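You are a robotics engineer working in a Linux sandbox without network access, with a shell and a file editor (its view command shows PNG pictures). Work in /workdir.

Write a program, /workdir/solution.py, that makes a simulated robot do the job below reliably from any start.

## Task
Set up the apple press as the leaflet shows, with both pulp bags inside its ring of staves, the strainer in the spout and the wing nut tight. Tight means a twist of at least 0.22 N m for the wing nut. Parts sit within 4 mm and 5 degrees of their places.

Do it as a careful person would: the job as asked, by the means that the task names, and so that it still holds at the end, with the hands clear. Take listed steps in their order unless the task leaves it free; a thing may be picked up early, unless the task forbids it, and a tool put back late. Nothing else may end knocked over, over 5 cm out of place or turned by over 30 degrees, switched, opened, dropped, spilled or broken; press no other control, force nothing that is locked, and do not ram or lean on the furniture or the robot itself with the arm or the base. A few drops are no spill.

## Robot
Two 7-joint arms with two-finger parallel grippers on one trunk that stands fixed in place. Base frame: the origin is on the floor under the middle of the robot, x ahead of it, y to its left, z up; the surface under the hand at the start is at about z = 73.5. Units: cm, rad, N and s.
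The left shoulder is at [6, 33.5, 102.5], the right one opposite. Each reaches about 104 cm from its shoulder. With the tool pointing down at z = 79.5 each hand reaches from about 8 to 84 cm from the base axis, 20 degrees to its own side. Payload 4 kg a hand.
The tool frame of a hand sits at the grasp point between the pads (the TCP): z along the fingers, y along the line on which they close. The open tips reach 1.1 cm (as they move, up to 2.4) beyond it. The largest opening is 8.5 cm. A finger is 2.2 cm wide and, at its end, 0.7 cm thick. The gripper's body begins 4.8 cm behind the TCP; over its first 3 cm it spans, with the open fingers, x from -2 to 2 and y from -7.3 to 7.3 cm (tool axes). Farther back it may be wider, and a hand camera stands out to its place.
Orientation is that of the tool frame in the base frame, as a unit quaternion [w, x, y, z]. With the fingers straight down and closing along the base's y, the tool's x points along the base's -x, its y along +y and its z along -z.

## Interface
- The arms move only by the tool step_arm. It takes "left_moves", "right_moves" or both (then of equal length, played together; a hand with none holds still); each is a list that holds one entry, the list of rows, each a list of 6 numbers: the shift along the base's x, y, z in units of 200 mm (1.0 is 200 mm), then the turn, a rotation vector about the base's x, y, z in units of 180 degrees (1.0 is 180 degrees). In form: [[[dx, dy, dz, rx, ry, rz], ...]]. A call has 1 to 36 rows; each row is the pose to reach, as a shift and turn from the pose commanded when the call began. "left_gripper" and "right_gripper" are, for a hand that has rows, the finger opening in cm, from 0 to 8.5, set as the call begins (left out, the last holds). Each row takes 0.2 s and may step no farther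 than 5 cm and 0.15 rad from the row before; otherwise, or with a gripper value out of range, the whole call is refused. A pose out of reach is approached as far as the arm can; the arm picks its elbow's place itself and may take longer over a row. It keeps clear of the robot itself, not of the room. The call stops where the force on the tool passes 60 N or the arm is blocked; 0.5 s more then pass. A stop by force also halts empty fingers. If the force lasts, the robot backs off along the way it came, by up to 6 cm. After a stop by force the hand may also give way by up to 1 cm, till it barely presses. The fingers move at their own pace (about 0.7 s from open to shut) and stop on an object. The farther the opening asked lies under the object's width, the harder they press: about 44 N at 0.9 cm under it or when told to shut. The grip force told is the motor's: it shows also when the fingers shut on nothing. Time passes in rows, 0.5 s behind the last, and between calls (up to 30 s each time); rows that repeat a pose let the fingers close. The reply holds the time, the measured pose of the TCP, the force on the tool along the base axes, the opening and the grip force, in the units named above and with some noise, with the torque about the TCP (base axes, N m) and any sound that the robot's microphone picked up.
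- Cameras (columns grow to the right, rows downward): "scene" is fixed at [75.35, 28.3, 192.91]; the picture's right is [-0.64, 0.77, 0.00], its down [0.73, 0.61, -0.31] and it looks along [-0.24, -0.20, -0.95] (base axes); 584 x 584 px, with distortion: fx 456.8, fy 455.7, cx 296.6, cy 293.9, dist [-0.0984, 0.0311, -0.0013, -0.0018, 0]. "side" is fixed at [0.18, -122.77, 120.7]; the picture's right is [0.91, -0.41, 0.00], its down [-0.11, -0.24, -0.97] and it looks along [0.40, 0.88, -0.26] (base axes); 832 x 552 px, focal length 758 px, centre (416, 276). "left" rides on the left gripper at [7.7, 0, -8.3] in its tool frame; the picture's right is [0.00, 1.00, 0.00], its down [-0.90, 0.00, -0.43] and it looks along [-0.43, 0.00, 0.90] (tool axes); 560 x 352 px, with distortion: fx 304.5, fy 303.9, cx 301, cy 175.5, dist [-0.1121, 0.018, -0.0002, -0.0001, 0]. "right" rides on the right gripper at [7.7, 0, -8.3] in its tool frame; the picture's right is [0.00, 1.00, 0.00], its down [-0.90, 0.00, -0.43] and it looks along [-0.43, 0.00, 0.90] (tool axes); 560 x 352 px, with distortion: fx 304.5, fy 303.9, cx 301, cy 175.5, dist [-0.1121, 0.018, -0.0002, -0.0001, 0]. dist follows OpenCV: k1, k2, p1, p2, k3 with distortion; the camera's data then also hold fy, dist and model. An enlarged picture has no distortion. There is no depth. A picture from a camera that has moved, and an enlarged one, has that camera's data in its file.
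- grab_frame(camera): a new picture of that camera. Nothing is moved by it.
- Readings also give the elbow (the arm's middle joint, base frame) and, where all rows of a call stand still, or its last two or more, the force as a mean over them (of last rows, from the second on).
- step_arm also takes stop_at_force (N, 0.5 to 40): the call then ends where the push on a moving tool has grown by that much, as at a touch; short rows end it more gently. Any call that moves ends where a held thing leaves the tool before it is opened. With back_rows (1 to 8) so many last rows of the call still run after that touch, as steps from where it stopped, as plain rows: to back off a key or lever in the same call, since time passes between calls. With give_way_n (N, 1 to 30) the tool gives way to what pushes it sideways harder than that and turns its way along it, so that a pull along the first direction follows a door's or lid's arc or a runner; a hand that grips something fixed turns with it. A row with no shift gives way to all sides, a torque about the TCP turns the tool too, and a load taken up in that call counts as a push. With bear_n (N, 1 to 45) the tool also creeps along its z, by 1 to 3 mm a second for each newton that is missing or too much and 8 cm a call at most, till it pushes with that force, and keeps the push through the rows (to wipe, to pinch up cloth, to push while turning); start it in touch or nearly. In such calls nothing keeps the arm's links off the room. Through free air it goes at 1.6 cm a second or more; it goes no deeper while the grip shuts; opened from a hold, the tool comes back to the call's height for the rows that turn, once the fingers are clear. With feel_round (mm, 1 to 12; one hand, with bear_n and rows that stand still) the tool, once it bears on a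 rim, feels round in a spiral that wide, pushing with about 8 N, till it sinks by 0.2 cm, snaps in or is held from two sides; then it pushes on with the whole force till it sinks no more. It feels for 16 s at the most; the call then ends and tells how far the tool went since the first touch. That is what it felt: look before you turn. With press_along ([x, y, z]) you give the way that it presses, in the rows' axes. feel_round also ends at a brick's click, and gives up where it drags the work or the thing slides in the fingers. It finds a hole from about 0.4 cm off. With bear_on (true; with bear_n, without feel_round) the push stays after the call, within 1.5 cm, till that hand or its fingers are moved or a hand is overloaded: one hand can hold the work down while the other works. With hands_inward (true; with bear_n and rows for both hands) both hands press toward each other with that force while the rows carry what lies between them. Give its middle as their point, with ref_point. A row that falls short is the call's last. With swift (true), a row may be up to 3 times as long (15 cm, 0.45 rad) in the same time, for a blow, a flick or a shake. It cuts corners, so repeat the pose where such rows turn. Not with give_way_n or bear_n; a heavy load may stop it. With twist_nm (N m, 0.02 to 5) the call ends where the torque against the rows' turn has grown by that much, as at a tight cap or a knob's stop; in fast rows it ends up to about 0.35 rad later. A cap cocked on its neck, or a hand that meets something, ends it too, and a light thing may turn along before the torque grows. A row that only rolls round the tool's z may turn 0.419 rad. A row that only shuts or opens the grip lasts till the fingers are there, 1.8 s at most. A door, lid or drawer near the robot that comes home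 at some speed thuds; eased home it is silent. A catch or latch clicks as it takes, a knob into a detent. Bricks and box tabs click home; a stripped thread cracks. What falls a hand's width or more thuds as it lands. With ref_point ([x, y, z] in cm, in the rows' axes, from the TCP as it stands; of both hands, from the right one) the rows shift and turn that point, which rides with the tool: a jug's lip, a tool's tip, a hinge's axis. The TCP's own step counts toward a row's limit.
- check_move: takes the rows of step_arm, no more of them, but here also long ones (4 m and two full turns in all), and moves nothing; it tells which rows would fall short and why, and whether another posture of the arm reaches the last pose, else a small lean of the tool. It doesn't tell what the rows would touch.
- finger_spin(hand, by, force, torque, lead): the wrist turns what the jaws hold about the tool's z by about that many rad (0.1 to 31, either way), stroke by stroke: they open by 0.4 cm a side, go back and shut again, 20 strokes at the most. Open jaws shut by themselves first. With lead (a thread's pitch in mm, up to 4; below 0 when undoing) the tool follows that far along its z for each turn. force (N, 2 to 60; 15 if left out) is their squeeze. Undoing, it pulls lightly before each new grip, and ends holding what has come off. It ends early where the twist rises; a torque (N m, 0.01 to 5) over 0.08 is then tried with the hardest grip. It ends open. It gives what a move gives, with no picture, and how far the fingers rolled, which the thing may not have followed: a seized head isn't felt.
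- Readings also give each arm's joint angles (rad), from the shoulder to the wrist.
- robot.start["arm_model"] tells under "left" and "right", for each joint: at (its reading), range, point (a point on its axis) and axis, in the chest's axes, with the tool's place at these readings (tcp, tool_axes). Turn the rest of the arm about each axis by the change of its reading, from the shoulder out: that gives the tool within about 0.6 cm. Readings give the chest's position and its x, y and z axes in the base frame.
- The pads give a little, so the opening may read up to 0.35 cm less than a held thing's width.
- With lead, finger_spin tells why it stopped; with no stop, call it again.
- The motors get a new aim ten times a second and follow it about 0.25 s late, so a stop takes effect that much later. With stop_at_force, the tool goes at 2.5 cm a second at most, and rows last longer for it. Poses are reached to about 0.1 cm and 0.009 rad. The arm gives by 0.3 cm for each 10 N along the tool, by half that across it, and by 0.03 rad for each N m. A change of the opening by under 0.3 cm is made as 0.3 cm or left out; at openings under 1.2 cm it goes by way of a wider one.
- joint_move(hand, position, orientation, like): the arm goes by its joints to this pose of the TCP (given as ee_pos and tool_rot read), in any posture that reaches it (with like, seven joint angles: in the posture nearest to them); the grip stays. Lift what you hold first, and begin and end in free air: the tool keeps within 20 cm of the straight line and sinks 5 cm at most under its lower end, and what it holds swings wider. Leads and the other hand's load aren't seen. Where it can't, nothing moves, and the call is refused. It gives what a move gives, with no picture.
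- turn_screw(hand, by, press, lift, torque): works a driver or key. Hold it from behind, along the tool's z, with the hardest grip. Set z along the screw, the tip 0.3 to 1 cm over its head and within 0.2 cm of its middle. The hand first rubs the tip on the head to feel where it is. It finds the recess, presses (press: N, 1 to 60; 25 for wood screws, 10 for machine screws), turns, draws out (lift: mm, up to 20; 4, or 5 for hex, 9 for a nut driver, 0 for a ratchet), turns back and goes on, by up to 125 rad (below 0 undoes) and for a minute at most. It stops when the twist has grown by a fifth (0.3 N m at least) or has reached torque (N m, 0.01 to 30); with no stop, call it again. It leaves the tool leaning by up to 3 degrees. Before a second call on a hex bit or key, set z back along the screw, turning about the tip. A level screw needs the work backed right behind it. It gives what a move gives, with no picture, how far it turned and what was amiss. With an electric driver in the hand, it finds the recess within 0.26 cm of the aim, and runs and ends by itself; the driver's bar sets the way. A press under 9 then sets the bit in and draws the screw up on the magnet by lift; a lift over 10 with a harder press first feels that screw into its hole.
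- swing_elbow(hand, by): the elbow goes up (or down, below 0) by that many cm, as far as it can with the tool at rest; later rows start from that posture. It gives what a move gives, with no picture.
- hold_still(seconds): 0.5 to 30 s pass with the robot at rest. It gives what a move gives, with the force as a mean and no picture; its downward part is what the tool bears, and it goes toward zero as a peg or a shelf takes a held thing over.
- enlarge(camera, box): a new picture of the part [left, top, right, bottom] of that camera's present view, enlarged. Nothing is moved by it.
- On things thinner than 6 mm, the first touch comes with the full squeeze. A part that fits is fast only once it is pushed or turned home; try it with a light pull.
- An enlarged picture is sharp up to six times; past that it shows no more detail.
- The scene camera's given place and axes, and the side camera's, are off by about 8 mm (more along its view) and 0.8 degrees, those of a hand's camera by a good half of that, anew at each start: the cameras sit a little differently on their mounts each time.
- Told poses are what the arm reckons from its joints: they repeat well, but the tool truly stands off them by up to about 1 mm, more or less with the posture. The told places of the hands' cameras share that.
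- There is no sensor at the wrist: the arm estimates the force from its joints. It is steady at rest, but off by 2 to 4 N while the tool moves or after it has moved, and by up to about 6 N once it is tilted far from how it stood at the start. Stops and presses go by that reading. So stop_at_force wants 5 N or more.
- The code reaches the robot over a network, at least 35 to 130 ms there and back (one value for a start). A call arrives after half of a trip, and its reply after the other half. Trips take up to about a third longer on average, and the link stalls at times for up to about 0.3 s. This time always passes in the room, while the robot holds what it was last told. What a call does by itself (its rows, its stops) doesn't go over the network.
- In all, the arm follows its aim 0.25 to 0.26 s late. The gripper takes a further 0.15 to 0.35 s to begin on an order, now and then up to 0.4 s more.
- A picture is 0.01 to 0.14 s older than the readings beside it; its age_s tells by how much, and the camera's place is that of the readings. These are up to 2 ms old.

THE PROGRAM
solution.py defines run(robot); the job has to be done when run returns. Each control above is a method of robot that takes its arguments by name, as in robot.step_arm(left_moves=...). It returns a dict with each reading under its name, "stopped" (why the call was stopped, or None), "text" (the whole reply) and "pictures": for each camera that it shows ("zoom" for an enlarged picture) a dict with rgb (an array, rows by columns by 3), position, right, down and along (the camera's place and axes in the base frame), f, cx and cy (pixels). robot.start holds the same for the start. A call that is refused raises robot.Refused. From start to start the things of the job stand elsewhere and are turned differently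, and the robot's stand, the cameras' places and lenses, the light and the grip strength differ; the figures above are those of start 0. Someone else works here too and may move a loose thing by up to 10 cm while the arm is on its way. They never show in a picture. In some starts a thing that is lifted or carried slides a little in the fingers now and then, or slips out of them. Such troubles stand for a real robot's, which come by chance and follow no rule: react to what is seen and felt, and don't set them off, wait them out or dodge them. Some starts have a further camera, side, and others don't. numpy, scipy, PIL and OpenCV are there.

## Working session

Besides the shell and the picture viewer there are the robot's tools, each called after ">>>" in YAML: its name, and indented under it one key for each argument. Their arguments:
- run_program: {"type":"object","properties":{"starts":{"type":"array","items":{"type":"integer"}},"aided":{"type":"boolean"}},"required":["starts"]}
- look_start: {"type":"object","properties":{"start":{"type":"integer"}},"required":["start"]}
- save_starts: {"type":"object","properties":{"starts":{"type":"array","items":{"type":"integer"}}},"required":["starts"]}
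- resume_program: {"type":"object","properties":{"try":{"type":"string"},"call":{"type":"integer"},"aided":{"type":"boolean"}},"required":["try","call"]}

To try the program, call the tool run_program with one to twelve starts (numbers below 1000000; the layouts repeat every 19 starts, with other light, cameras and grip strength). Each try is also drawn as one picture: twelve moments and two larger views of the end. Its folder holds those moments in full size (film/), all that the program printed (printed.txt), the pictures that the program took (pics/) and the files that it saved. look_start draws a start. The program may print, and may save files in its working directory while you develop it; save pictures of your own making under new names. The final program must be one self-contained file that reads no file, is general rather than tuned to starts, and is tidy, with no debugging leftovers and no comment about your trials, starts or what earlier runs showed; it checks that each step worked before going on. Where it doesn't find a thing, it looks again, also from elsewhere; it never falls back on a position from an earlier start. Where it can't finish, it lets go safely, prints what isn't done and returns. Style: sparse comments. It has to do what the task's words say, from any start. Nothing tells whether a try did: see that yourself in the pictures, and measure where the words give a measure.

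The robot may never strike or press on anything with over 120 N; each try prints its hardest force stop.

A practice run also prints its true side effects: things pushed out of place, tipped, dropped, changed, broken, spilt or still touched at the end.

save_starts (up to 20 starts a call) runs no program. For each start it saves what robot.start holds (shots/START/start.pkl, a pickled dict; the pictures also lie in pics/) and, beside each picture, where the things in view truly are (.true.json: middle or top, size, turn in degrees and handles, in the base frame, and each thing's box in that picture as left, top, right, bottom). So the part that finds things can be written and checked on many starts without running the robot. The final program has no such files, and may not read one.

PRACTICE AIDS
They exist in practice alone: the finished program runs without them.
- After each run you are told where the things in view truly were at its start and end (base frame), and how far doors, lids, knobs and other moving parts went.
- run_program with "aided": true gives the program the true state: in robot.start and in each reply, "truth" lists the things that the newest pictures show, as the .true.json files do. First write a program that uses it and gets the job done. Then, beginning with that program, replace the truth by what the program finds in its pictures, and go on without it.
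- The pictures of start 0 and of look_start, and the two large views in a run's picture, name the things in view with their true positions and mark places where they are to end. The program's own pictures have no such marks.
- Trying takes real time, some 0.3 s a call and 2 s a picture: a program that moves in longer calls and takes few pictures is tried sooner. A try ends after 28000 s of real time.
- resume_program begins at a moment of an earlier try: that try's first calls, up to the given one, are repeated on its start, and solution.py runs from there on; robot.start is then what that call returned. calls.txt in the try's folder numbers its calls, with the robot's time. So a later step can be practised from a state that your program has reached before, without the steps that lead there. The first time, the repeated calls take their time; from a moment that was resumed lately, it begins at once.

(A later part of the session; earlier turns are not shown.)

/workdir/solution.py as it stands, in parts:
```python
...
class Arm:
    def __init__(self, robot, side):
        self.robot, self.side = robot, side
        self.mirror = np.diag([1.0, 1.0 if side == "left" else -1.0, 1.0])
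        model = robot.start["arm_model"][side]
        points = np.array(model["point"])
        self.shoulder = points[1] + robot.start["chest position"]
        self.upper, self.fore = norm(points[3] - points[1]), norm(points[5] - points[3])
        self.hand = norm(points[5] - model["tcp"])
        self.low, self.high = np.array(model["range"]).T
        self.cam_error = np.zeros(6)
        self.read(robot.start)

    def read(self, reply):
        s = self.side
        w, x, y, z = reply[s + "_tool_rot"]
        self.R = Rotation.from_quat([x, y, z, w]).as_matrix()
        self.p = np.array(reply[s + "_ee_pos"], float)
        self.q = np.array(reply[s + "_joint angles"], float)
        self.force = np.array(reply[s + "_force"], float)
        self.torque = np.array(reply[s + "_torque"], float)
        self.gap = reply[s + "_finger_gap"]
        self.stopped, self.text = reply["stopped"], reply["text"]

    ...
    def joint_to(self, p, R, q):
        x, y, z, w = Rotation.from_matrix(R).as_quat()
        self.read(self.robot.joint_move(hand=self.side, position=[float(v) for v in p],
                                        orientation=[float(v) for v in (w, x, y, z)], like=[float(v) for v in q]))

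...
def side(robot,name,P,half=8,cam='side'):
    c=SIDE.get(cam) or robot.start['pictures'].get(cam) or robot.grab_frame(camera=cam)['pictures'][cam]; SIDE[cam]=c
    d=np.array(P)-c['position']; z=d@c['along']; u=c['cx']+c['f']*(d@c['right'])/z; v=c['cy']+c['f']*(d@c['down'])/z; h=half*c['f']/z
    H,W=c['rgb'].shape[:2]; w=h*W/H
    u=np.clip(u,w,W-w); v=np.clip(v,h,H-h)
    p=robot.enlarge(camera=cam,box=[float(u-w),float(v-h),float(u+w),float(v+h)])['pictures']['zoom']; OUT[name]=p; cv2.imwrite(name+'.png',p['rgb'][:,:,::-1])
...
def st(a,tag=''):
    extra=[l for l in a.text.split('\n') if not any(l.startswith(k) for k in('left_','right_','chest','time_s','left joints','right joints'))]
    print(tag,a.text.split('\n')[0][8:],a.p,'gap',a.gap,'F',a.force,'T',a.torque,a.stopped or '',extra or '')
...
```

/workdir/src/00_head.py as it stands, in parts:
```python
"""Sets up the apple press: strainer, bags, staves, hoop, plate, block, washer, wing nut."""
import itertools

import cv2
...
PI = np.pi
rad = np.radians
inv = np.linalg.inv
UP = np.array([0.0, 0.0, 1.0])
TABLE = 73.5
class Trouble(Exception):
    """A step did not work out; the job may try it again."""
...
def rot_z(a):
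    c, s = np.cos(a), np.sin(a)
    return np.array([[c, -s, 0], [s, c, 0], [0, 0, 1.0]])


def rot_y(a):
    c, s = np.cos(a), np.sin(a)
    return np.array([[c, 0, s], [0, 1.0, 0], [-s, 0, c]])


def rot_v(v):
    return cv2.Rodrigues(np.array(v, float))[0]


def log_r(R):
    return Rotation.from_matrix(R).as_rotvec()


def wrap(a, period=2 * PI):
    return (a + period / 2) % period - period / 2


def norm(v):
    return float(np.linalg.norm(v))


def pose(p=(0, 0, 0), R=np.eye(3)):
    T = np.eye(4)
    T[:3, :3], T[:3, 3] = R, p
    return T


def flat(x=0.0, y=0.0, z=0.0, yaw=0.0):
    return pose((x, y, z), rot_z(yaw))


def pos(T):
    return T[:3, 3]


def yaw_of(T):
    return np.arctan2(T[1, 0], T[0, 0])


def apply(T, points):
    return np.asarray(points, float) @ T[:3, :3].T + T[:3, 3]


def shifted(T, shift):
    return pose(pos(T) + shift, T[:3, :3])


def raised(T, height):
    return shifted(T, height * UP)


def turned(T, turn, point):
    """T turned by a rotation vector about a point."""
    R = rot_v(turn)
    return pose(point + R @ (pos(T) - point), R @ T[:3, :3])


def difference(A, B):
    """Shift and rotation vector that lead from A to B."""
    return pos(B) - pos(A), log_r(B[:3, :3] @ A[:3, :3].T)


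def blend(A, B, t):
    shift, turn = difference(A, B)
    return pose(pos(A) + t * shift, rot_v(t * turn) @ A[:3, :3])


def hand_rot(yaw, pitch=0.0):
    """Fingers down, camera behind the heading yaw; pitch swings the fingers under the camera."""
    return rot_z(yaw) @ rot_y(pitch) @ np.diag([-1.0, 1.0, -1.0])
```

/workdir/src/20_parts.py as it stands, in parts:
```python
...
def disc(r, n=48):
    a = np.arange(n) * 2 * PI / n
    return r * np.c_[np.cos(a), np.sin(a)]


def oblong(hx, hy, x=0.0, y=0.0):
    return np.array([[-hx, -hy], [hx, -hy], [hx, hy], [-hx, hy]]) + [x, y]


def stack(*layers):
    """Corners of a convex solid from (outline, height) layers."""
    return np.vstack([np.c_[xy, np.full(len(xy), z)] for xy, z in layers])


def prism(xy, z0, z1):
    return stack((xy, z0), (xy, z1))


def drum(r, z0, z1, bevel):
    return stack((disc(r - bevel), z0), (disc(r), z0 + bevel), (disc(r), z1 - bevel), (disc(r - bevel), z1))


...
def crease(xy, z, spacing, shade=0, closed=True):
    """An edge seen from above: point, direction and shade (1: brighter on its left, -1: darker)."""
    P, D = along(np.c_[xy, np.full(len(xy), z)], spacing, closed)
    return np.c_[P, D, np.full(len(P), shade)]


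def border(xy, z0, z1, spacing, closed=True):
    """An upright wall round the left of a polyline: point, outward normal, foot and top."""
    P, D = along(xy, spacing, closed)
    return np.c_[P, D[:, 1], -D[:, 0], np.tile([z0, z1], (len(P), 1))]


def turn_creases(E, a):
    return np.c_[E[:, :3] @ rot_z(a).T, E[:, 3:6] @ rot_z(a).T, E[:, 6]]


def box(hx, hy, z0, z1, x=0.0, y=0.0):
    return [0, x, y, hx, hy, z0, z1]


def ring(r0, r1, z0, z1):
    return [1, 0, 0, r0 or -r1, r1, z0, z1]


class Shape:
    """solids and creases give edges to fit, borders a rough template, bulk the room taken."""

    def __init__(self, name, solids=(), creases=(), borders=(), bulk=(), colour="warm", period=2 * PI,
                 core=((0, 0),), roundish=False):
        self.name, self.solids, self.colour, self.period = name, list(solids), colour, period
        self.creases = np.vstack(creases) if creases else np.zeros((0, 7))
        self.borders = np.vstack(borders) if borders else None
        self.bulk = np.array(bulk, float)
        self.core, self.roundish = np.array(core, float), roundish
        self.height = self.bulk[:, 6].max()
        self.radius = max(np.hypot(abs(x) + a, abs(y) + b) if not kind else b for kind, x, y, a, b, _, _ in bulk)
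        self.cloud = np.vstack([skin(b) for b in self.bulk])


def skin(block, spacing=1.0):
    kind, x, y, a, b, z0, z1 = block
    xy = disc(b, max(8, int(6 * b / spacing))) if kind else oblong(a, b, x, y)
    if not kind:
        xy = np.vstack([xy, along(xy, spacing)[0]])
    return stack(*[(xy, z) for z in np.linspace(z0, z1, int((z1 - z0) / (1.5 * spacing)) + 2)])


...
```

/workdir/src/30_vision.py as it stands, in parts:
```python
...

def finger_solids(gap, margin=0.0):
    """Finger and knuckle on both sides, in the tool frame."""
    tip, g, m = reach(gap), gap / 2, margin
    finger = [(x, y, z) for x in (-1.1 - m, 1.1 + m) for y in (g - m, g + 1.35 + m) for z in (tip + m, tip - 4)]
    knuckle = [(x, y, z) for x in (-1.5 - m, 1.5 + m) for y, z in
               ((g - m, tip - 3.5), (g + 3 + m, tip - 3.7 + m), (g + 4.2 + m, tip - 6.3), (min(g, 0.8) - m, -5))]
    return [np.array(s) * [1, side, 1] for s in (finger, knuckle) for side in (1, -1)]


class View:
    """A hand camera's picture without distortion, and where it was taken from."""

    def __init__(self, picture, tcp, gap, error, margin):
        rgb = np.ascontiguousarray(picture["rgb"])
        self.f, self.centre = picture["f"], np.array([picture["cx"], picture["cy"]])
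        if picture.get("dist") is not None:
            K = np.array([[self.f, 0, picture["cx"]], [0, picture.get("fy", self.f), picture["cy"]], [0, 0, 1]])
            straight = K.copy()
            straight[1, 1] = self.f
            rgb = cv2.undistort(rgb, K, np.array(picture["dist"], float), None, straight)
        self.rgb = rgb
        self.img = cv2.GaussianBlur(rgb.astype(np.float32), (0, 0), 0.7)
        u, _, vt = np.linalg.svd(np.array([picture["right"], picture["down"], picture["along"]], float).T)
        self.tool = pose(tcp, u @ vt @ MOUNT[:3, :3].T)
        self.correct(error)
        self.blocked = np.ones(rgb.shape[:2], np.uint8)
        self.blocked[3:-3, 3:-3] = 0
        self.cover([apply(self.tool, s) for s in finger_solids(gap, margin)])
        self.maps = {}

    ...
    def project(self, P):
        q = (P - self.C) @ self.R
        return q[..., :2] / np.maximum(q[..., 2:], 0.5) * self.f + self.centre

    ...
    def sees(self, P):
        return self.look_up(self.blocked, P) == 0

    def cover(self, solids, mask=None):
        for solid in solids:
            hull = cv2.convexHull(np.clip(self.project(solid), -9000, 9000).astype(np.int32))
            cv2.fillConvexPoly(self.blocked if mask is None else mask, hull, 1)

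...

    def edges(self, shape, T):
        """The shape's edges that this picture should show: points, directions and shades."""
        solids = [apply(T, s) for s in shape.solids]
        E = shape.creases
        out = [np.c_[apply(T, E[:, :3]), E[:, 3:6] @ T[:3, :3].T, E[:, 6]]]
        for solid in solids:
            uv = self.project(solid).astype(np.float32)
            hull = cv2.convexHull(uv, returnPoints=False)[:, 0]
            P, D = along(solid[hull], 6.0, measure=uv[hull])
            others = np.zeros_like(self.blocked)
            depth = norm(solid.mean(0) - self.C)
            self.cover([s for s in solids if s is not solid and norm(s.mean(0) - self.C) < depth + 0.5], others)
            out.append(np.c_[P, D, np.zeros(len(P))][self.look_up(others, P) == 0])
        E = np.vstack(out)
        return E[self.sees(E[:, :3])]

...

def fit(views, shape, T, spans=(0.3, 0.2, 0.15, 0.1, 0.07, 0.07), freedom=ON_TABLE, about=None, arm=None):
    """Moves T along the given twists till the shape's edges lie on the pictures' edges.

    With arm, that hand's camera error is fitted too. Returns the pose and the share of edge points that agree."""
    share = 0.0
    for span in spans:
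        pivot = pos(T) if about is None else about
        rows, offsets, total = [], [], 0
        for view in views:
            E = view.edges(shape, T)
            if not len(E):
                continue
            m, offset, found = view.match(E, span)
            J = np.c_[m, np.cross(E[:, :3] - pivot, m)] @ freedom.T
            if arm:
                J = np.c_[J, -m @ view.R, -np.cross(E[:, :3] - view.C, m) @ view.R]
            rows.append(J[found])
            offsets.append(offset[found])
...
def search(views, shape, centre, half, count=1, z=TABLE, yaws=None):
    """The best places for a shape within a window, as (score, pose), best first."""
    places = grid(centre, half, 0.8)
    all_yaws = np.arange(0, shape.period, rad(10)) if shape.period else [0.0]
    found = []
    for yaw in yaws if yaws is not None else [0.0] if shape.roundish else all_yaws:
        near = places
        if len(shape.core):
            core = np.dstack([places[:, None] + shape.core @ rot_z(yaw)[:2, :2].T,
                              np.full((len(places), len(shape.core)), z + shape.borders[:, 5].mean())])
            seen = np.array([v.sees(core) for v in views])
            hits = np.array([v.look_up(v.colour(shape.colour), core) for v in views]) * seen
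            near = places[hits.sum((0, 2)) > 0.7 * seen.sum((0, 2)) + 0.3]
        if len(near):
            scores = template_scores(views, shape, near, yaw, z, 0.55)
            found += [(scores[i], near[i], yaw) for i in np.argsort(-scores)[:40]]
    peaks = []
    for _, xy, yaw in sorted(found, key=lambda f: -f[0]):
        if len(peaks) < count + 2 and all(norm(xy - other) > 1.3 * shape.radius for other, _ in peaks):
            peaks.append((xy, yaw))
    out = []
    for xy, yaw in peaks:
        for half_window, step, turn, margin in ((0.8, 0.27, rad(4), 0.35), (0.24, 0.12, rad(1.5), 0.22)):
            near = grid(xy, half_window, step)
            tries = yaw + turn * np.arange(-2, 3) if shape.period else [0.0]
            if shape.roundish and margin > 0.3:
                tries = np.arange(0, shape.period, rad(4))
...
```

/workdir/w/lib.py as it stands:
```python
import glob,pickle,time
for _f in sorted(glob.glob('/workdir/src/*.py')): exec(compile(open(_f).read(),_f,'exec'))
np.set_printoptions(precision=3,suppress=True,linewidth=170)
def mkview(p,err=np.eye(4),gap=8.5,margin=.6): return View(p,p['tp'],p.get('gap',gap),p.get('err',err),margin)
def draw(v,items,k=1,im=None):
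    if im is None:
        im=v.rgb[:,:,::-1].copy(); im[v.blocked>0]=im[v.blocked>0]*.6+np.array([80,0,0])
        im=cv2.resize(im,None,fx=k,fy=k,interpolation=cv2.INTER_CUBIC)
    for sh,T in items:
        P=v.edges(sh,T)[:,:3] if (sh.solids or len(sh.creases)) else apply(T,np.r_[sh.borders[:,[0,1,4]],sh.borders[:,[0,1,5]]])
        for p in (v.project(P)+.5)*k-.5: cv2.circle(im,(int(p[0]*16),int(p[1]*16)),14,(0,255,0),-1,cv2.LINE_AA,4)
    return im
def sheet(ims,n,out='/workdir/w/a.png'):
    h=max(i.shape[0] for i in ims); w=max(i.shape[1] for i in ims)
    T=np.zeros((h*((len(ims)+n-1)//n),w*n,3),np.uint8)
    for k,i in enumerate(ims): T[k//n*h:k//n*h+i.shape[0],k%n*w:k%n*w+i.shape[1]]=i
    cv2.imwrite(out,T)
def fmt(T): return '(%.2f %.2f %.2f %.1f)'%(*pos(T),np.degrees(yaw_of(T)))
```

```bash
cd /workdir && cat > src/10_arm.py <<'E'


# ---------------------------------------------------------------- arms

CAMERA_PITCH = np.arcsin(0.43)
MOUNT = pose((7.7, 0.0, -8.3), rot_y(-CAMERA_PITCH) @ rot_z(PI / 2))
WIDE = 8.5


def reach(gap):
    """How far the finger tips stand beyond the TCP at this opening."""
    return 2.42 - 5.7 * (1 - np.sqrt(1 - ((gap / 2 - 0.6) / 5.7) ** 2))


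def floats(values):
    return [float(v) for v in values]


class Arm:
    def __init__(self, robot, side):
        self.robot, self.side = robot, side
        self.sign = 1.0 if side == "left" else -1.0
        self.mirror = np.diag([1.0, self.sign, 1.0])
        model = robot.start["arm_model"][side]
        points = np.array(model["point"])
        self.shoulder = points[1] + robot.start["chest position"]
        self.upper, self.fore = norm(points[3] - points[1]), norm(points[5] - points[3])
        self.hand = norm(points[5] - model["tcp"])
        self.low, self.high = np.array(model["range"]).T
        self.lens = robot.start["pictures"][side]
        self.cam_error, self.calibrated, self.held = np.eye(4), False, None
        self.read(robot.start)

    def read(self, reply):
        s = self.side
        w, x, y, z = reply[s + "_tool_rot"]
        self.T = pose(reply[s + "_ee_pos"], Rotation.from_quat([x, y, z, w]).as_matrix())
        self.q = np.array(reply[s + "_joint angles"], float)
        self.force = np.array(reply[s + "_force"], float)
        self.torque = np.array(reply[s + "_torque"], float)
        self.gap = float(np.clip(reply[s + "_finger_gap"], 0, WIDE))
        self.stopped, self.text = reply["stopped"], reply["text"]

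    def forward(self, q):
        R = rot_z(-q[0]) @ rot_y(q[1])
        p = self.upper * R[:, 2]
        R = R @ rot_z(q[2]) @ rot_y(q[3])
        p = p + self.fore * R[:, 2]
        R = R @ rot_z(q[4]) @ rot_y(q[5]) @ rot_z(q[6] + PI)
        M = self.mirror
        return pose(self.shoulder + M @ (p + self.hand * R[:, 2]), M @ R @ M)

    def solve(self, T):
        """Joint angles with the elbow up and a cost that grows near the limits, or (None, inf)."""
        M, R = self.mirror, T[:3, :3]
        w = M @ (pos(T) - self.hand * R[:, 2] - self.shoulder)
        d, a, b = norm(w), self.upper, self.fore
        if not 26.0 < d < a + b - 0.5:
            return None, np.inf
        u = w / d
        up = unit(UP - u[2] * u)
        aside = np.cross(up, u)
        along = (a * a - b * b + d * d) / (2 * d)
        best = None, np.inf
        for swivel in (0.3, 0.0, 0.6, -0.3, 0.9):
            e = along * u + np.sqrt(a * a - along ** 2) * (np.cos(swivel) * up + np.sin(swivel) * aside)
            q1, q2 = -np.arctan2(e[1], e[0]), np.arccos(e[2] / a)
            F = rot_z(-q1) @ rot_y(q2)
            f = F.T @ (w - e) / b
            q3, q4 = np.arctan2(f[1], f[0]), np.arccos(min(f[2], 1))
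            W = (F @ rot_z(q3) @ rot_y(q4)).T @ M @ R @ M
            q5, q6 = np.arctan2(W[1, 2], W[0, 2]), np.arccos(min(W[2, 2], 1))
            q = np.array([q1, q2, q3, q4, q5, q6, wrap(np.arctan2(W[2, 1], -W[2, 0]) - PI)])
            room = np.minimum(q - self.low, self.high - q)
            if room.min() < 0.1:
                continue
            tight = np.maximum(0, 1 - np.append(room, (q2, q6, 0.8 * (q4 - 0.15))) / 0.45)
            cost = 3 * (tight ** 2).sum() + 0.5 * (swivel - 0.3) ** 2 + 0.3 * max(0, abs(q5) - 1.2) ** 2
            if cost < best[1]:
                best = q, cost
            if cost < 0.05:
                break
        return best

    def swing(self, T, q):
        x, y, z, w = Rotation.from_matrix(T[:3, :3]).as_quat()
        self.read(self.robot.joint_move(hand=self.side, position=floats(pos(T)), orientation=floats((w, x, y, z)),
                                        like=floats(q)))

    def play(self, poses, grip=None, **options):
        """One call through these TCP poses."""
        steps = [difference(self.T, T) for T in poses]
        options[self.side + "_moves"] = [[floats(np.r_[shift / 20, turn / PI]) for shift, turn in steps]]
        if grip is not None:
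            options[self.side + "_gripper"] = float(np.clip(grip, 0, WIDE))
        self.read(self.robot.step_arm(**options))

    def move(self, *stations, step=2.5, **options):
        """Straight lines through these poses."""
        poses = between([self.T, *stations], step, 0.1)
        while poses:
            self.play(poses[:35] + poses[:35][-1:], **options)
            poses = [] if self.stopped else poses[35:]

    def settle(self, T, tolerance=0.03):
        for _ in range(3):
            shift, turn = difference(self.T, T)
            if norm(shift) < tolerance and norm(turn) < 0.005:
                return
            self.move(T)

    def jaws(self, opening):
        self.play([self.T] * 2, grip=opening)

    def view(self, points=None):
        """A picture of the hand's camera, enlarged round the given points."""
        if points is None:
            picture = self.robot.grab_frame(camera=self.side)["pictures"][self.side]
        else:
            size = np.array(self.lens["rgb"].shape[1::-1], float)
            q = apply(inv(self.T @ MOUNT @ self.cam_error), points)
            uv = np.clip(q[:, :2] / np.maximum(q[:, 2:], 1) * self.lens["f"] + [self.lens["cx"], self.lens["cy"]], 0, size)
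            half = size / 2 * np.clip(((np.ptp(uv, axis=0) + 8) / size).max(), 0.2, 1)
            middle = np.clip((uv.min(0) + uv.max(0)) / 2, half, size - half)
            picture = self.robot.enlarge(camera=self.side, box=floats(np.r_[middle - half, middle + half]))["pictures"]["zoom"]
        return View(picture, pos(self.T), self.gap, self.cam_error, 0.15 if self.calibrated else 0.6)
E
python - <<'E'
s=open('/workdir/src/00_head.py').read()
s=s.replace('''import itertools
''','''import functools
import itertools
''').replace('''def pose(p=''','''def unit(v):
    return v / norm(v)


def pose(p=''').replace('''def hand_rot(''','''def between(stations, step, turn_step):
    """Poses in short steps from the first station through the others."""
    poses = []
    for A, B in zip(stations, stations[1:]):
        shift, turn = difference(A, B)
        n = int(max(norm(shift) / step, norm(turn) / turn_step)) + 1
        poses += [blend(A, B, k / n) for k in range(1, n + 1)]
    return poses


def hand_rot(''')
open('/workdir/src/00_head.py','w').write(s)

s=open('/workdir/src/20_parts.py').read()
s=s[:s.index('class Shape:')]+'''def skin(block):
    kind, x, y, a, b, z0, z1 = block
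    xy = disc(b, int(np.clip(6 * b, 8, 48))) if kind else np.vstack([oblong(a, b, x, y), along(oblong(a, b, x, y), 1.5)[0]])
    return stack(*[(xy, z) for z in np.linspace(z0, z1, int((z1 - z0) / 2) + 2)])


class Shape:
    """bulk is the room taken, solids and creases give edges to fit, borders and core a rough template."""

    def __init__(self, name, bulk, solids=(), creases=(), borders=(), core=(), colour="warm", period=2 * PI):
        self.name, self.solids, self.colour, self.period = name, list(solids), colour, period
        self.bulk, self.core = np.array(bulk, float), np.array(core, float)
        self.creases = np.vstack(creases) if creases else np.zeros((0, 7))
        self.borders = np.vstack(borders) if borders else None
        self.cloud = np.vstack([skin(b) for b in self.bulk])
        self.middle = (self.cloud.min(0) + self.cloud.max(0)) / 2
        self.radius = np.linalg.norm(self.cloud - self.middle, axis=1).max()
        self.height = self.cloud[:, 2].max()

    def distance(self, P):
        """Signed distance of points in the shape's frame from its bulk."""
        kind, x, y, a, b, z0, z1 = self.bulk.T
        x, y, z = P[..., :1] - x, P[..., 1:2] - y, P[..., 2:]
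        r = np.hypot(x, y)
        d = np.array([np.where(kind, a - r, abs(x) - a), np.where(kind, r - b, abs(y) - b), np.maximum(z0 - z, z - z1)])
        return (np.sqrt((np.maximum(d, 0) ** 2).sum(0)) + np.minimum(d.max(0), 0)).min(-1)

    def turns(self):
        """The turns that leave the shape the same."""
        return [flat(yaw=a) for a in np.arange(0, 2 * PI - 0.01, self.period or rad(15))]


class Thing:
    """A shape at a place; it moves along with its holder."""

    def __init__(self, shape, local, holder=None):
        self.shape, self.local, self.holder = shape, local, holder

    @property
    def T(self):
        return self.holder.T @ self.local if self.holder else self.local

    @property
    def middle(self):
        return apply(self.T, self.shape.middle)

    def put(self, T, holder):
        self.local, self.holder = inv(holder.T) @ T if holder else T, holder


def clearance(shape, T, things, enough):
    """The least distance between a shape and these things, if that is less than enough."""
    least = enough
    for thing in things:
        other, M = thing.shape, inv(T) @ thing.T
        if shape.distance(apply(M, other.middle)) > other.radius + least:
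            continue
        for A, B, N in ((shape, other, M), (other, shape, inv(M))):
            P = apply(N, B.cloud)
            P = P[((P > A.cloud.min(0) - least) & (P < A.cloud.max(0) + least)).all(1)] if least > 0 else P[:0]
            if len(P):
                least = min(least, A.distance(P).min())
    return least


@functools.lru_cache(None)
def hand_shape(gap):
    """Fingers, knuckles, body, wrist and camera in the tool frame."""
    tip, g = reach(gap), gap / 2
    parts = [(1.1, g, g + 0.7, tip - 0.65, tip), (1.1, g, g + 1.33, tip - 4, tip - 0.65),
             (1.3, g, g + 3.1, tip - 5, tip - 4), (1.4, min(g, 1.2), g + 4.2, -4.8, tip - 5)]
    fingers = [box(hx, (y1 - y0) / 2, z0, z1, 0, side * (y0 + y1) / 2) for hx, y0, y1, z0, z1 in parts for side in (1, -1)]
    return Shape("hand", fingers + [box(2.0, 5.8 + gap / 5.7, -7.8, -4.8), ring(0, 4.7, -31, -7.8), box(4.3, 2.8, -14, -6.5, 6.3)])


FLOOR, SOCKET_TOP, SPINDLE_TOP, RING_R, SLOT_X = 5.0, 7.2, 19.7, 6.0, 12.0
SOCKET_ANGLES = rad(15 + 30 * np.arange(12))


def pan_creases():
    socket = np.vstack([crease(oblong(0.886, 1.385, RING_R), SOCKET_TOP, 0.55, 1),
                        crease(oblong(0.722, 1.221, RING_R), SOCKET_TOP, 0.55, -1)])
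    out = [turn_creases(socket, a) for a in SOCKET_ANGLES]
    out += [crease(disc(10.6, 180)[6:-5], 6.88, 0.6, 0, False), crease(disc(10.09, 180)[6:-5], 6.88, 0.6, -1, False)]
    for s in (1, -1):
        out.append(crease([(10.7, 1.73 * s), (13.4, 1.73 * s)], 6.84, 0.25, 0, False))
        out += [crease([(x, 0.93 * s), (x, 1.33 * s)], 6.88, 0.1, -shade * s, False)
                for x, shade in ((11.5, 1), (11.7, -1), (12.3, 1), (12.5, -1))]
    return out


def bag_outline(r, x):
    a = np.linspace(-1, 1, 25) * np.arccos(x / r)
    return r * np.c_[np.cos(a), np.sin(a)]


def leaflet_border():
    rise = np.arange(1.0, 12, 1.5)
    sides = [np.c_[0.6 * rise, 21 * s + 0 * rise, 0 * rise, s + 0 * rise, rise, rise] for s in (1, -1)]
    return sides + [border([(0, 21), (0, -21)], 0.2, 0.2, 1.5, False)]


WING = np.array([(1.32, 0.45), (3.74, 1.19), (3.98, 1.52), (3.98, 2.81), (3.71, 3.21), (3.4, 3.37), (2.46, 3.37),
                 (2.27, 3.23), (1.32, 2.2)])
NUT_SOLIDS = [drum(1.38, 0, 2.05, 0.12)] + [np.array([(s * x, y, z) for x, z in WING for y in (-0.3, 0.3)]) for s in (1, -1)]
NUT_ON_SIDE = pose((0, -1.5, 1.4), rot_v((-PI / 2, 0, 0)))
RACK_HOLES = [flat(x, y, 0.6) for x in (-5.4, 0, 5.4) for y in (-2.6, 2.6)]

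PAN = Shape("pan", [ring(0, 10.6, 0, FLOOR), ring(10.1, 10.6, 0, 6.9), ring(5.1, 7.0, 0, SOCKET_TOP), ring(0, 13.0, 0, 2.5),
                    box(1.7, 1.73, 4.5, 6.85, SLOT_X), ring(0, 0.56, 0, SPINDLE_TOP)],
            creases=pan_creases(), colour="red", core=disc(9.8, 5),
            borders=[border(disc(10.5)[2:-1], 4.8, 6.9, 2.2, False),
                     border([(11.2, -1.73), (13.6, -1.73), (13.6, 1.73), (11.2, 1.73)], 4.8, 6.9, 0.8, False)])
RACK = Shape("rack", [box(7.8, 5.0, 0, 2.4)], [prism(oblong(7.8, 5.0), 0, 2.4)],
             borders=[border(oblong(7.8, 5.0), 0, 2.4, 1.2)], core=disc(3, 5), period=PI)
STAVE = Shape("stave", [box(1.1, 0.6, 0, 11)], [stack((oblong(0.85, 0.35), 0), (oblong(1.1, 0.6), 0.3), (oblong(1.1, 0.6), 11))],
              [crease(oblong(1.1, 0.6), 11, 0.2)], period=PI)
TRAY = Shape("tray", [box(5.0, 2.2, 0, 1.55)], [prism(oblong(5.0, 2.2), 0, 1.55)],
             borders=[border(oblong(5.0, 2.2), 0, 1.55, 0.8)], core=[(0, 1.2), (0, -1.2)], period=PI)
STRAINER = Shape("strainer", [box(1.3, 0.15, 0, 3.8)], [prism(oblong(1.3, 0.15), 0, 3.8)],
                 [crease(oblong(1.3, 0.15), 3.8, 0.1)], period=PI)
WASHER = Shape("washer", [ring(0, 1.6, 0, 0.4)], [drum(1.58, 0, 0.4, 0.03)], [crease(disc(0.74), 0.4, 0.15)], period=0)
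BAG = Shape("bag", [box(0.9, 4.5, 0, 5.9, 1.7), box(1.6, 3.4, 0, 5.9, 2.4), box(2.0, 1.8, 0, 5.9, 2.8)],
            [stack((bag_outline(4.4, 0.95), 0), (bag_outline(4.8, 0.8), 1.1), (bag_outline(4.8, 0.8), 5.0),
                   (bag_outline(4.5, 0.95), 5.8))],
            borders=[border(bag_outline(4.75, 0.85), 0.5, 5.4, 0.7)], core=[(2.8, 0), (2, 2), (2, -2)])
HOOP = Shape("hoop", [ring(5.9, 7.15, 0, 1.9), box(0.8, 0.65, 0, 2.0, 7.85), box(0.8, 0.65, 0, 2.0, -7.85)],
             [prism(oblong(0.75, 0.65, s * 7.85), 0, 2.0) for s in (1, -1)],
             [crease(disc(7.09, 120), 1.9, 0.4), crease(disc(5.9, 120), 1.9, 0.4)],
             [border(disc(7.15), 0, 1.9, 2.0), border(disc(5.9)[::-1], 1.9, 0.3, 2.0)]
             + [border(s * np.array([(7.7, -0.7), (8.65, -0.7), (8.65, 0.7), (7.7, 0.7)]), 0, 1.9, 0.55, False) for s in (1, -1)],
             colour="dark", period=PI)
PLATE = Shape("plate", [ring(0, 4.9, 0, 1.4), ring(0, 1.6, 0, 3.4)], [drum(4.9, 0, 1.4, 0.2), drum(1.6, 1.3, 3.4, 0.05)],
              [crease(disc(0.655), 3.4, 0.12, -1)], [border(disc(4.9), 0, 1.3, 1.0)], disc(3, 5), period=0)
BLOCK = Shape("block", [ring(0, 2.4, 0, 3.6)], [drum(2.4, 0, 3.6, 0.2)], borders=[border(disc(2.4), 0.1, 3.5, 0.6)],
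              core=disc(1.6, 5), period=0)
NUT = Shape("wing nut", [ring(0, 1.38, 0, 2.05), box(3.98, 0.32, 0.8, 3.37)], NUT_SOLIDS,
            borders=[border(oblong(3.9, 0.35), 1.2, 3.2, 0.6)], core=[(2.5, 0), (-2.5, 0)], colour="red", period=PI)
LYING_NUT = Shape("wing nut", [box(3.98, 1.4, 1.1, 1.7, 0, 0.45), box(1.38, 1.0, 0, 2.8, 0, -0.5)],
                  [apply(NUT_ON_SIDE, s) for s in NUT_SOLIDS], colour="red", core=[(0, -0.5), (2.8, 0.6), (-2.8, 0.6)],
                  borders=[border(np.vstack([[(1.3, 0)], WING, WING[::-1] * [-1, 1], [(-1.3, 0)]]) - [0, 1.5], 1.2, 1.7, 0.55)])
JUG = Shape("jug", [ring(0, 7.5, 0, 28)], borders=[border(disc(5.6), 0, 12, 1.2)], core=disc(3, 5), period=0)
LEAFLET = Shape("leaflet", [box(9 - 1.2 * k, 21.5, 0, 4 * k + 3, 8.5 + 1.2 * k) for k in range(7)], borders=leaflet_border(),
                colour="paper")
'''
open('/workdir/src/20_parts.py','w').write(s)

s=open('/workdir/src/30_vision.py').read()
a=s.index('def finger_solids'); b=s.index('class View')
s=s[:a]+s[b:]
s=s.replace('''        self.cover([apply(self.tool, s) for s in finger_solids(gap, margin)])
''','''        self.cover([apply(self.tool, prism(oblong(a + margin, b + margin, x, y), z0, z1 + margin))
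                    for _, x, y, a, b, z0, z1 in hand_shape(round(gap, 1)).bulk[:8]])
''')
s=s.replace('''    def edges(self, shape, T):''','''    def hidden(self, P, things):
        """Which points lie in or behind these things."""
        rays = (self.C - P) / np.linalg.norm(self.C - P, axis=1)[:, None]
        out = np.zeros(len(P), bool)
        for thing in things:
            to_middle = thing.middle - P
            t = (to_middle * rays).sum(1)
            near = ~out & (np.linalg.norm(to_middle - t[:, None] * rays, axis=1) < thing.shape.radius)
            if near.any():
                M, t = inv(thing.T), np.maximum(t[near] - thing.shape.radius, 0.1)
                start, way = apply(M, P[near]), rays[near] @ M[:3, :3].T
                least = np.inf
                for _ in range(14):
                    d = thing.shape.distance(start + t[:, None] * way)
                    least, t = np.minimum(least, d), t + np.maximum(d, 0.15)
                out[near] = least < 0.02
        return out

    def edges(self, shape, T, things=()):''').replace('''        return E[self.sees(E[:, :3])]''','''        E = E[self.sees(E[:, :3])]
        return E[~self.hidden(E[:, :3], things)]''').replace('def fit(views, shape, T, spans','def fit(views, shape, T, things=(), spans').replace('E = view.edges(shape, T)','E = view.edges(shape, T, things)')
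s=s.replace('shape.roundish','shape in (PAN, HOOP)').replace('1.3 * shape.radius','1.2 * shape.radius')
open('/workdir/src/30_vision.py','w').write(s)
E
cat > src/40_motion.py <<'E'


# ---------------------------------------------------------------- free paths and viewpoints

class Bench:
    """The two arms among the things on the table."""

    def __init__(self, robot):
        self.robot = robot
        self.left, self.right = self.arms = Arm(robot, "left"), Arm(robot, "right")
        self.things, self.parked = [], set()

    def others(self, *apart):
        return [t for t in self.things if t not in apart]

    def room(self, arm, T, enough):
        """The clearance of a hand, with what it holds, at a pose."""
        things = self.others(arm.held)
        hand = hand_shape(round(arm.gap, 1))
        least = clearance(hand, T, things, min(enough, apply(T, hand.cloud)[:, 2].min() - TABLE))
        return clearance(arm.held.shape, T @ arm.held.local, things, least) if arm.held else least

    def ascent(self, arm, T, level):
        """Poses straight up from T that lean toward the shoulder where the arm needs it."""
        poses, axis, lean = [T], unit(np.cross(UP, arm.shoulder - pos(T))), 0
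        limit = max(1.2, min(arm.solve(T)[1], 3) + 0.3)
        rise = max(0, level - T[2, 3])
        for height in np.linspace(0, rise, int(np.ceil(rise / 2.5)) + 1)[1:]:
            leans = [(a, turned(raised(T, height), rad(a) * axis, pos(T) + height * UP)) for a in range(lean, 50, 3)]
            lean, P = next(((a, P) for a, P in leans if arm.solve(P)[1] < limit), (None, None))
            if P is None:
                return None
            poses.append(P)
        return poses

    def route(self, arm, goal):
        """The lowest way up, across by the joints and down that keeps clear of everything."""
        best = -np.inf, None
        for level in np.arange(min(arm.T[2, 3], goal[2, 3], 120), 126, 3.0):
            up, down = self.ascent(arm, arm.T, level), self.ascent(arm, goal, level)
            if not up or not down:
                continue
            q0, q1 = arm.solve(up[-1])[0] if len(up) > 1 else arm.q, arm.solve(down[-1])[0]
            if q1 is None:
                continue
            errors = [pos(up[-1]) - pos(arm.forward(q0)), pos(down[-1]) - pos(arm.forward(q1))]
            least = 3.5
            for t in np.linspace(0, 1, int(abs(q1 - q0).max() / 0.09 + norm(pos(goal) - pos(arm.T)) / 5) + 2):
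                least = self.room(arm, shifted(arm.forward(q0 + t * (q1 - q0)), (1 - t) * errors[0] + t * errors[1]), least)
                if least <= max(best[0], 0):
                    break
            if least > best[0]:
                best = least, (up, down[::-1], q1)
            if least >= 3.5:
                break
        if best[0] < 1.0:
            raise Trouble("no free way for the %s arm" % arm.side)
        return best[1]

    def travel(self, arm, goal, alone=True):
        if alone:
            self.park(self.left if arm is self.right else self.right)
        self.parked.discard(arm)
        up, down, q = self.route(arm, goal)
        if len(up) > 1:
            arm.move(*up[1:])
        arm.swing(down[0], q)
        if len(down) > 1:
            arm.move(*down[1:])

    def park(self, arm):
        if arm not in self.parked:
            self.travel(arm, pose((30, 54 * arm.sign, 110), hand_rot(PI)), alone=False)
            self.parked.add(arm)

    def viewpoints(self, arm, point, distance, tilts=(0, 12, 24, 36)):
        """Poses from which the hand's camera faces a point, as (cost, pose), cheapest first."""
        axis, found = unit(np.cross(UP, arm.shoulder - point)), []
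        for tilt, yaw in itertools.product(rad(tilts), rad(np.arange(0, 360, 20))):
            R = rot_v(tilt * axis) @ hand_rot(yaw, CAMERA_PITCH) @ MOUNT[:3, :3]
            T = pose(point - distance * R[:, 2], R) @ inv(MOUNT)
            q, cost = arm.solve(T)
            if cost < 1.5:
                found.append((cost + 2 * tilt + 0.1 * abs(q[4:] - arm.q[4:]).sum(), T))
        return [f for f in sorted(found, key=lambda f: f[0]) if self.room(arm, f[1], 3.5) >= 3.5]
E
cat > src/50_job.py <<'E'


# ---------------------------------------------------------------- the job

class Job(Bench):
    def survey(self):
        """Pictures of the whole table from above."""
        views = []
        for arm, stops in ((self.right, ((42, -26, 14), (66, -26, 0))),
                           (self.left, ((42, 16, 14), (66, 16, 0), (66, 52, 0), (42, 52, 14)))):
            for x, y, back in stops:
                R = hand_rot(PI, CAMERA_PITCH - rad(back))
                self.travel(arm, pose(np.array([x, y, 120]) - R @ pos(MOUNT), R), alone=False)
                views.append((arm, arm.view()))
        return views

    def calibrate(self, arm):
        """Finds how the camera sits on the hand from several views of the pan."""
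        point = pos(self.pan.T) + SOCKET_TOP * UP
        options, chosen, views = self.viewpoints(arm, point, 36), [], []
        for _ in range(4):
            chosen.append(max(options, key=lambda o: min([norm(difference(o[1], T)[1]) for T in chosen] + [2]) - 0.4 * o[0])[1])
        for T in sorted(chosen, key=lambda T: arm.solve(T)[0][6]):
            self.travel(arm, T)
            views.append(arm.view(apply(self.pan.T, PAN.creases[:, :3])))
        T, share = fit(views, PAN, self.pan.T, spans=(0.9, 0.7, 0.5, 0.4, 0.3, 0.2, 0.15, 0.1, 0.08, 0.08), arm=arm)
        self.pan.put(T, None)
        arm.calibrated = True
        return share
E
cat > w/dbg.py <<'E'

import pickle, time as _time
np.set_printoptions(precision=2,suppress=True,linewidth=170)
LOG=open('log.txt','w'); PICS=[]; NCALL=[0]
def log(*a): print('[%d]'%NCALL[0],*a,file=LOG,flush=True)
def fmt(T):
    return '(%.2f %.2f %.2f y%.1f t%.1f)'%(*pos(T),np.degrees(yaw_of(T)),np.degrees(np.arccos(min(1,abs(T[2,2])))))
class Tap:
    def __init__(s,r): s.r=r; s.start=r.start; s.Refused=r.Refused
    def __getattr__(s,n):
        def call(**k):
            NCALL[0]+=1
            try: out=getattr(s.r,n)(**k)
            except Exception as e:
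                log(n,'REFUSED',e); raise
            if n not in('enlarge','grab_frame'):
                side=k.get('hand') or ('left' if 'left_moves' in k else 'right')
                extra=[l for l in out['text'].split('\n') if l and not l.startswith(('left_','right_','chest','time_s','left joints','right joints'))]
                o={a:(round(b,2) if isinstance(b,float) else b) for a,b in k.items() if a not in('hand','position','orientation','like') and 'moves' not in a}
                log(' ',n[:4],side[0],len(k[side+'_moves'][0]) if side+'_moves' in k else '',o or '','t%.0f'%out['time_s'],np.array(out[side+'_ee_pos']),'g',out[side+'_finger_gap'],'F',np.round(out[side+'_force'],1),'M',np.array(out[side+'_torque']),out['stopped'] or '',extra or '')
            return out
        return call
_vinit=View.__init__
def _init(self,picture,tcp,gap,error,margin):
    _vinit(self,picture,tcp,gap,error,margin); self.id=len(PICS); p=dict(picture); p.update(tp=np.array(tcp),gap=gap,err=error.copy(),margin=margin,call=NCALL[0]); PICS.append(p)
View.__init__=_init
FITS=[]
_fit=fit
def fit(views,shape,T,things=(),*a,**k):
    T1,share=_fit(views,shape,T,things,*a,**k)
    d=difference(T,T1); log('fit',shape.name,'pics',[v.id for v in views],fmt(T1),'moved',d[0],np.degrees(d[1]),'share %.2f'%share)
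    nm=[n for n,v in globals().items() if v is shape][0]
    FITS.append(dict(pics=[v.id for v in views],shape=nm,T0=T,T=T1,share=share,things=[([n for n,v in globals().items() if v is t.shape][0],t.T) for t in things],uv=[v.project(v.edges(shape,T1,things)[:,:3]) for v in views],args=(a,{x:y for x,y in k.items() if x!='arm'})))
    return T1,share
EXTRA={}
def dump(): pickle.dump(dict(pics=PICS,fits=FITS,extra=EXTRA),open('out.pkl','wb'))
SIDE={}
def side(robot,name,P,half=8,cam='side'):
    try: c=SIDE.get(cam) or robot.start['pictures'].get(cam) or robot.grab_frame(camera=cam)['pictures'][cam]; SIDE[cam]=c
    except Exception: return
    d=np.array(P)-c['position']; z=d@c['along']; u=c['cx']+c['f']*(d@c['right'])/z; v=c['cy']+c['f']*(d@c['down'])/z; h=half*c['f']/z
    H,W=c['rgb'].shape[:2]; w=h*W/H
    u=np.clip(u,w,W-w); v=np.clip(v,h,H-h)
    p=robot.enlarge(camera=cam,box=[float(u-w),float(v-h),float(u+w),float(v+h)])['pictures']['zoom']; cv2.imwrite('side_'+name+'.png',p['rgb'][:,:,::-1])
E
cat > build.sh <<'E'
#!/bin/bash
# build.sh            -> final solution;  build.sh w/x.py -> debug build with that driver
cd /workdir
if [ -z "$1" ]; then cat src/*.py > solution.py; else cat src/*.py w/dbg.py "$1" > solution.py; fi
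python -c "import ast;ast.parse(open('/workdir/solution.py').read())"
E
chmod +x build.sh
cat > w/e1.py <<'E'
def run(robot):
    j=Job(Tap(robot))
    try:
        V=j.survey()
        s,T=search([v for a,v in V],PAN,(57,10),(25,30))[0]; log(s,fmt(T))
        j.pan=Thing(PAN,T); j.things.append(j.pan)
        for a in j.arms:
            sh=j.calibrate(a); log(a.side,sh,fmt(j.pan.T),pos(a.cam_error),np.degrees(log_r(a.cam_error[:3,:3])))
            EXTRA[a.side]=a.cam_error; EXTRA['pan_'+a.side]=j.pan.T
        EXTRA['sides']=[a.side for a,v in V]
    finally: dump()
E
./build.sh w/e1.py
```

```text
(no output)
```

>>> run_program:
  starts: [0]

```text
start 0: the program ran to its end; ended at 97 s after 30 calls; force stops 0; side effects: none; picture: runs/007_start0/film.png
truly, at the start (base frame, cm): apple press pan middle [54.5, 2.1, 83.4], turned -90.0 degrees; beech stave middle [46.2, 31.7, 79.6], turned 6.0 degrees; beech stave middle [51.5, 32.3, 79.6], turned 6.0 degrees; beech stave middle [56.9, 32.9, 79.6], turned 6.0 degrees; beech stave middle [46.8, 26.5, 79.6], turned 6.0 degrees; beech stave middle [52.1, 27.1, 79.6], turned 6.0 degrees; beech stave middle [57.5, 27.7, 79.6], turned 6.0 degrees; beech stave middle [34.9, -14.0, 79.6], turned 1.0 degrees; beech stave middle [40.3, -13.9, 79.6], turned 1.0 degrees; beech stave middle [45.7, -13.8, 79.6], turned 1.0 degrees; beech stave middle [35.0, -19.2, 79.6], turned 1.0 degrees; beech stave middle [40.4, -19.1, 79.6], turned 1.0 degrees; beech stave middle [45.8, -19.0, 79.6], turned 1.0 degrees; apple pulp bag middle [34.2, 8.1, 76.5], turned 154.0 degrees; apple pulp bag middle [33.6, 53.8, 76.5], turned 16.0 degrees; spout strainer middle [34.6, 27.8, 75.8], turned -95.0 degrees
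truly, at the end (base frame, cm): apple press pan middle [54.5, 2.1, 83.4], turned -90.0 degrees; beech stave middle [46.2, 31.7, 79.6], turned 6.0 degrees; beech stave middle [51.5, 32.3, 79.6], turned 6.0 degrees; beech stave middle [56.9, 32.9, 79.6], turned 6.0 degrees; beech stave middle [46.8, 26.5, 79.6], turned 6.0 degrees; beech stave middle [52.1, 27.1, 79.6], turned 6.0 degrees; beech stave middle [57.5, 27.7, 79.6], turned 6.0 degrees; beech stave middle [34.9, -14.0, 79.6], turned 1.0 degrees; beech stave middle [40.3, -13.9, 79.6], turned 1.0 degrees; beech stave middle [45.7, -13.8, 79.6], turned 1.0 degrees; beech stave middle [35.0, -19.2, 79.6], turned 1.0 degrees; beech stave middle [40.4, -19.1, 79.6], turned 1.0 degrees; beech stave middle [45.8, -19.0, 79.6], turned 1.0 degrees; apple pulp bag middle [34.2, 8.1, 76.5], turned 154.0 degrees; apple pulp bag middle [33.6, 53.8, 76.5], turned 16.0 degrees; spout strainer middle [34.6, 27.8, 75.8], turned -95.0 degrees
```

```bash
cd /workdir && cut -c1-200 runs/007_start0/log.txt
```

```text
[1]   join r   t10 [ 36.13 -25.99 110.33] g 8.52 F [ 0.2 -0.3  0.8] M [ 0.08  0.12 -0.03]  
[3]   join r   t13 [ 62.66 -25.9  109.14] g 8.52 F [-1.6 -1.2  0.1] M [ 0.21 -0.16  0.1 ]  
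[5]   join l   t25 [ 36.09  15.99 110.34] g 8.52 F [ 1.3 -0.4  0.6] M [0.04 0.25 0.32]  
[7]   join l   t29 [ 62.62  15.97 109.16] g 8.52 F [0.2 0.8 0. ] M [-0.13 -0.15  0.3 ]  
[9]   join l   t32 [ 62.63  52.08 109.22] g 8.52 F [ 1.8 -1.9 -0.2] M [0.22 0.02 0.37]  
[11]   join l   t36 [ 36.06  52.   110.34] g 8.52 F [2.2 0.2 0.8] M [0.14 0.32 0.1 ]  
[12] 0.7401960784313725 (56.40 1.91 73.50 y178.5 t0.0)
[13]   join r   t41 [ 29.93 -54.03 109.97] g 8.52 F [0.2 2.1 0.5] M [-0.19  0.06 -0.02]  
[14]   join l   t48 [ 50.28   1.79 105.41] g 8.52 F [ 0.6 -0.1  0.4] M [0.04 0.06 0.4 ]  
[16]   join l   t53 [ 53.     1.93 105.92] g 8.52 F [1.4 1.1 0.8] M [-0.12  0.01  0.18]  
[18]   join l   t58 [ 54.72   4.82 105.89] g 8.52 F [ 0.9 -0.5  1. ] M [0.12 0.01 0.14]  
[20]   join l   t65 [ 50.87   7.55 104.88] g 8.52 F [ 1.2  0.9 -1.1] M [-0.15  0.06  0.17]  
[21] fit pan pics [6, 7, 8, 9] (55.75 2.14 73.50 y-179.4 t0.0) moved [-0.65  0.23  0.  ] [0.   0.   2.15] share 0.98
[21] left 0.9840871021775545 (55.75 2.14 73.50 y-179.4 t0.0) [ 0.09  0.4  -0.07] [-0.15 -0.29 -0.97]
[22]   join l   t73 [ 29.98  53.95 109.97] g 8.52 F [ 1.2 -0.5 -1. ] M [0.15 0.06 0.27]  
[23]   join r   t81 [ 49.81   1.99 105.43] g 8.52 F [-0.7 -1.3  0.5] M [ 0.32 -0.02  0.07]  
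[25]   join r   t85 [ 52.35   2.12 105.88] g 8.52 F [-1.3 -0.7  0.8] M [ 0.12 -0.13  0.03]  
[27]   join r   t90 [ 54.    -0.8  105.86] g 8.52 F [-1.5  0.3 -0.4] M [-0.1  -0.07 -0.24]  
[29]   join r   t97 [ 50.59  -3.92 104.82] g 8.52 F [1.3 0.8 0.9] M [-0.12  0.18  0.04]  
[30] fit pan pics [10, 11, 12, 13] (55.75 2.12 73.50 y-179.4 t0.0) moved [ 0.01 -0.02  0.  ] [ 0.    0.   -0.05] share 0.98
[30] right 0.9804655029093932 (55.75 2.12 73.50 y-179.4 t0.0) [-0.01 -0.34  0.52] [ 0.11 -0.21 -0.36]
```

```bash
cd /workdir/w && cat > t6.py <<'E'
from lib import *
o=pickle.load(open('../runs/004_start0/out.pkl','rb')); ERR,TP=pickle.load(open('cal.pkl','rb'))
def views(nm): return [mkview(o[k],ERR[o[k]['side']],margin=.15) for k in o if k.startswith(nm)]
V=views('hoop')
for W in (V,V[1:2]):
  for s,T in search(W,HOOP,(51,-38),5)[:1]:
    T2,sh=fit(W,HOOP,T); print(s,fmt(T),fmt(T2),sh)
ims=[draw(V[0],[(HOOP,T2)],2),cv2.resize(np.clip((V[1].rgb[:,:,::-1].astype(float)-50)*2,0,255).astype(np.uint8),None,fx=2,fy=2)]
sheet([i[:,250:900] for i in ims],2)
E
python t6.py
```

```text
0.6690986507978196 (50.67 -36.61 73.50 163.0) (50.68 -36.54 73.50 162.7) 0.20498614958448755
0.5830221968527111 (49.74 -37.53 73.50 169.0) (49.64 -37.55 73.50 168.1) 0.20600858369098712
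```

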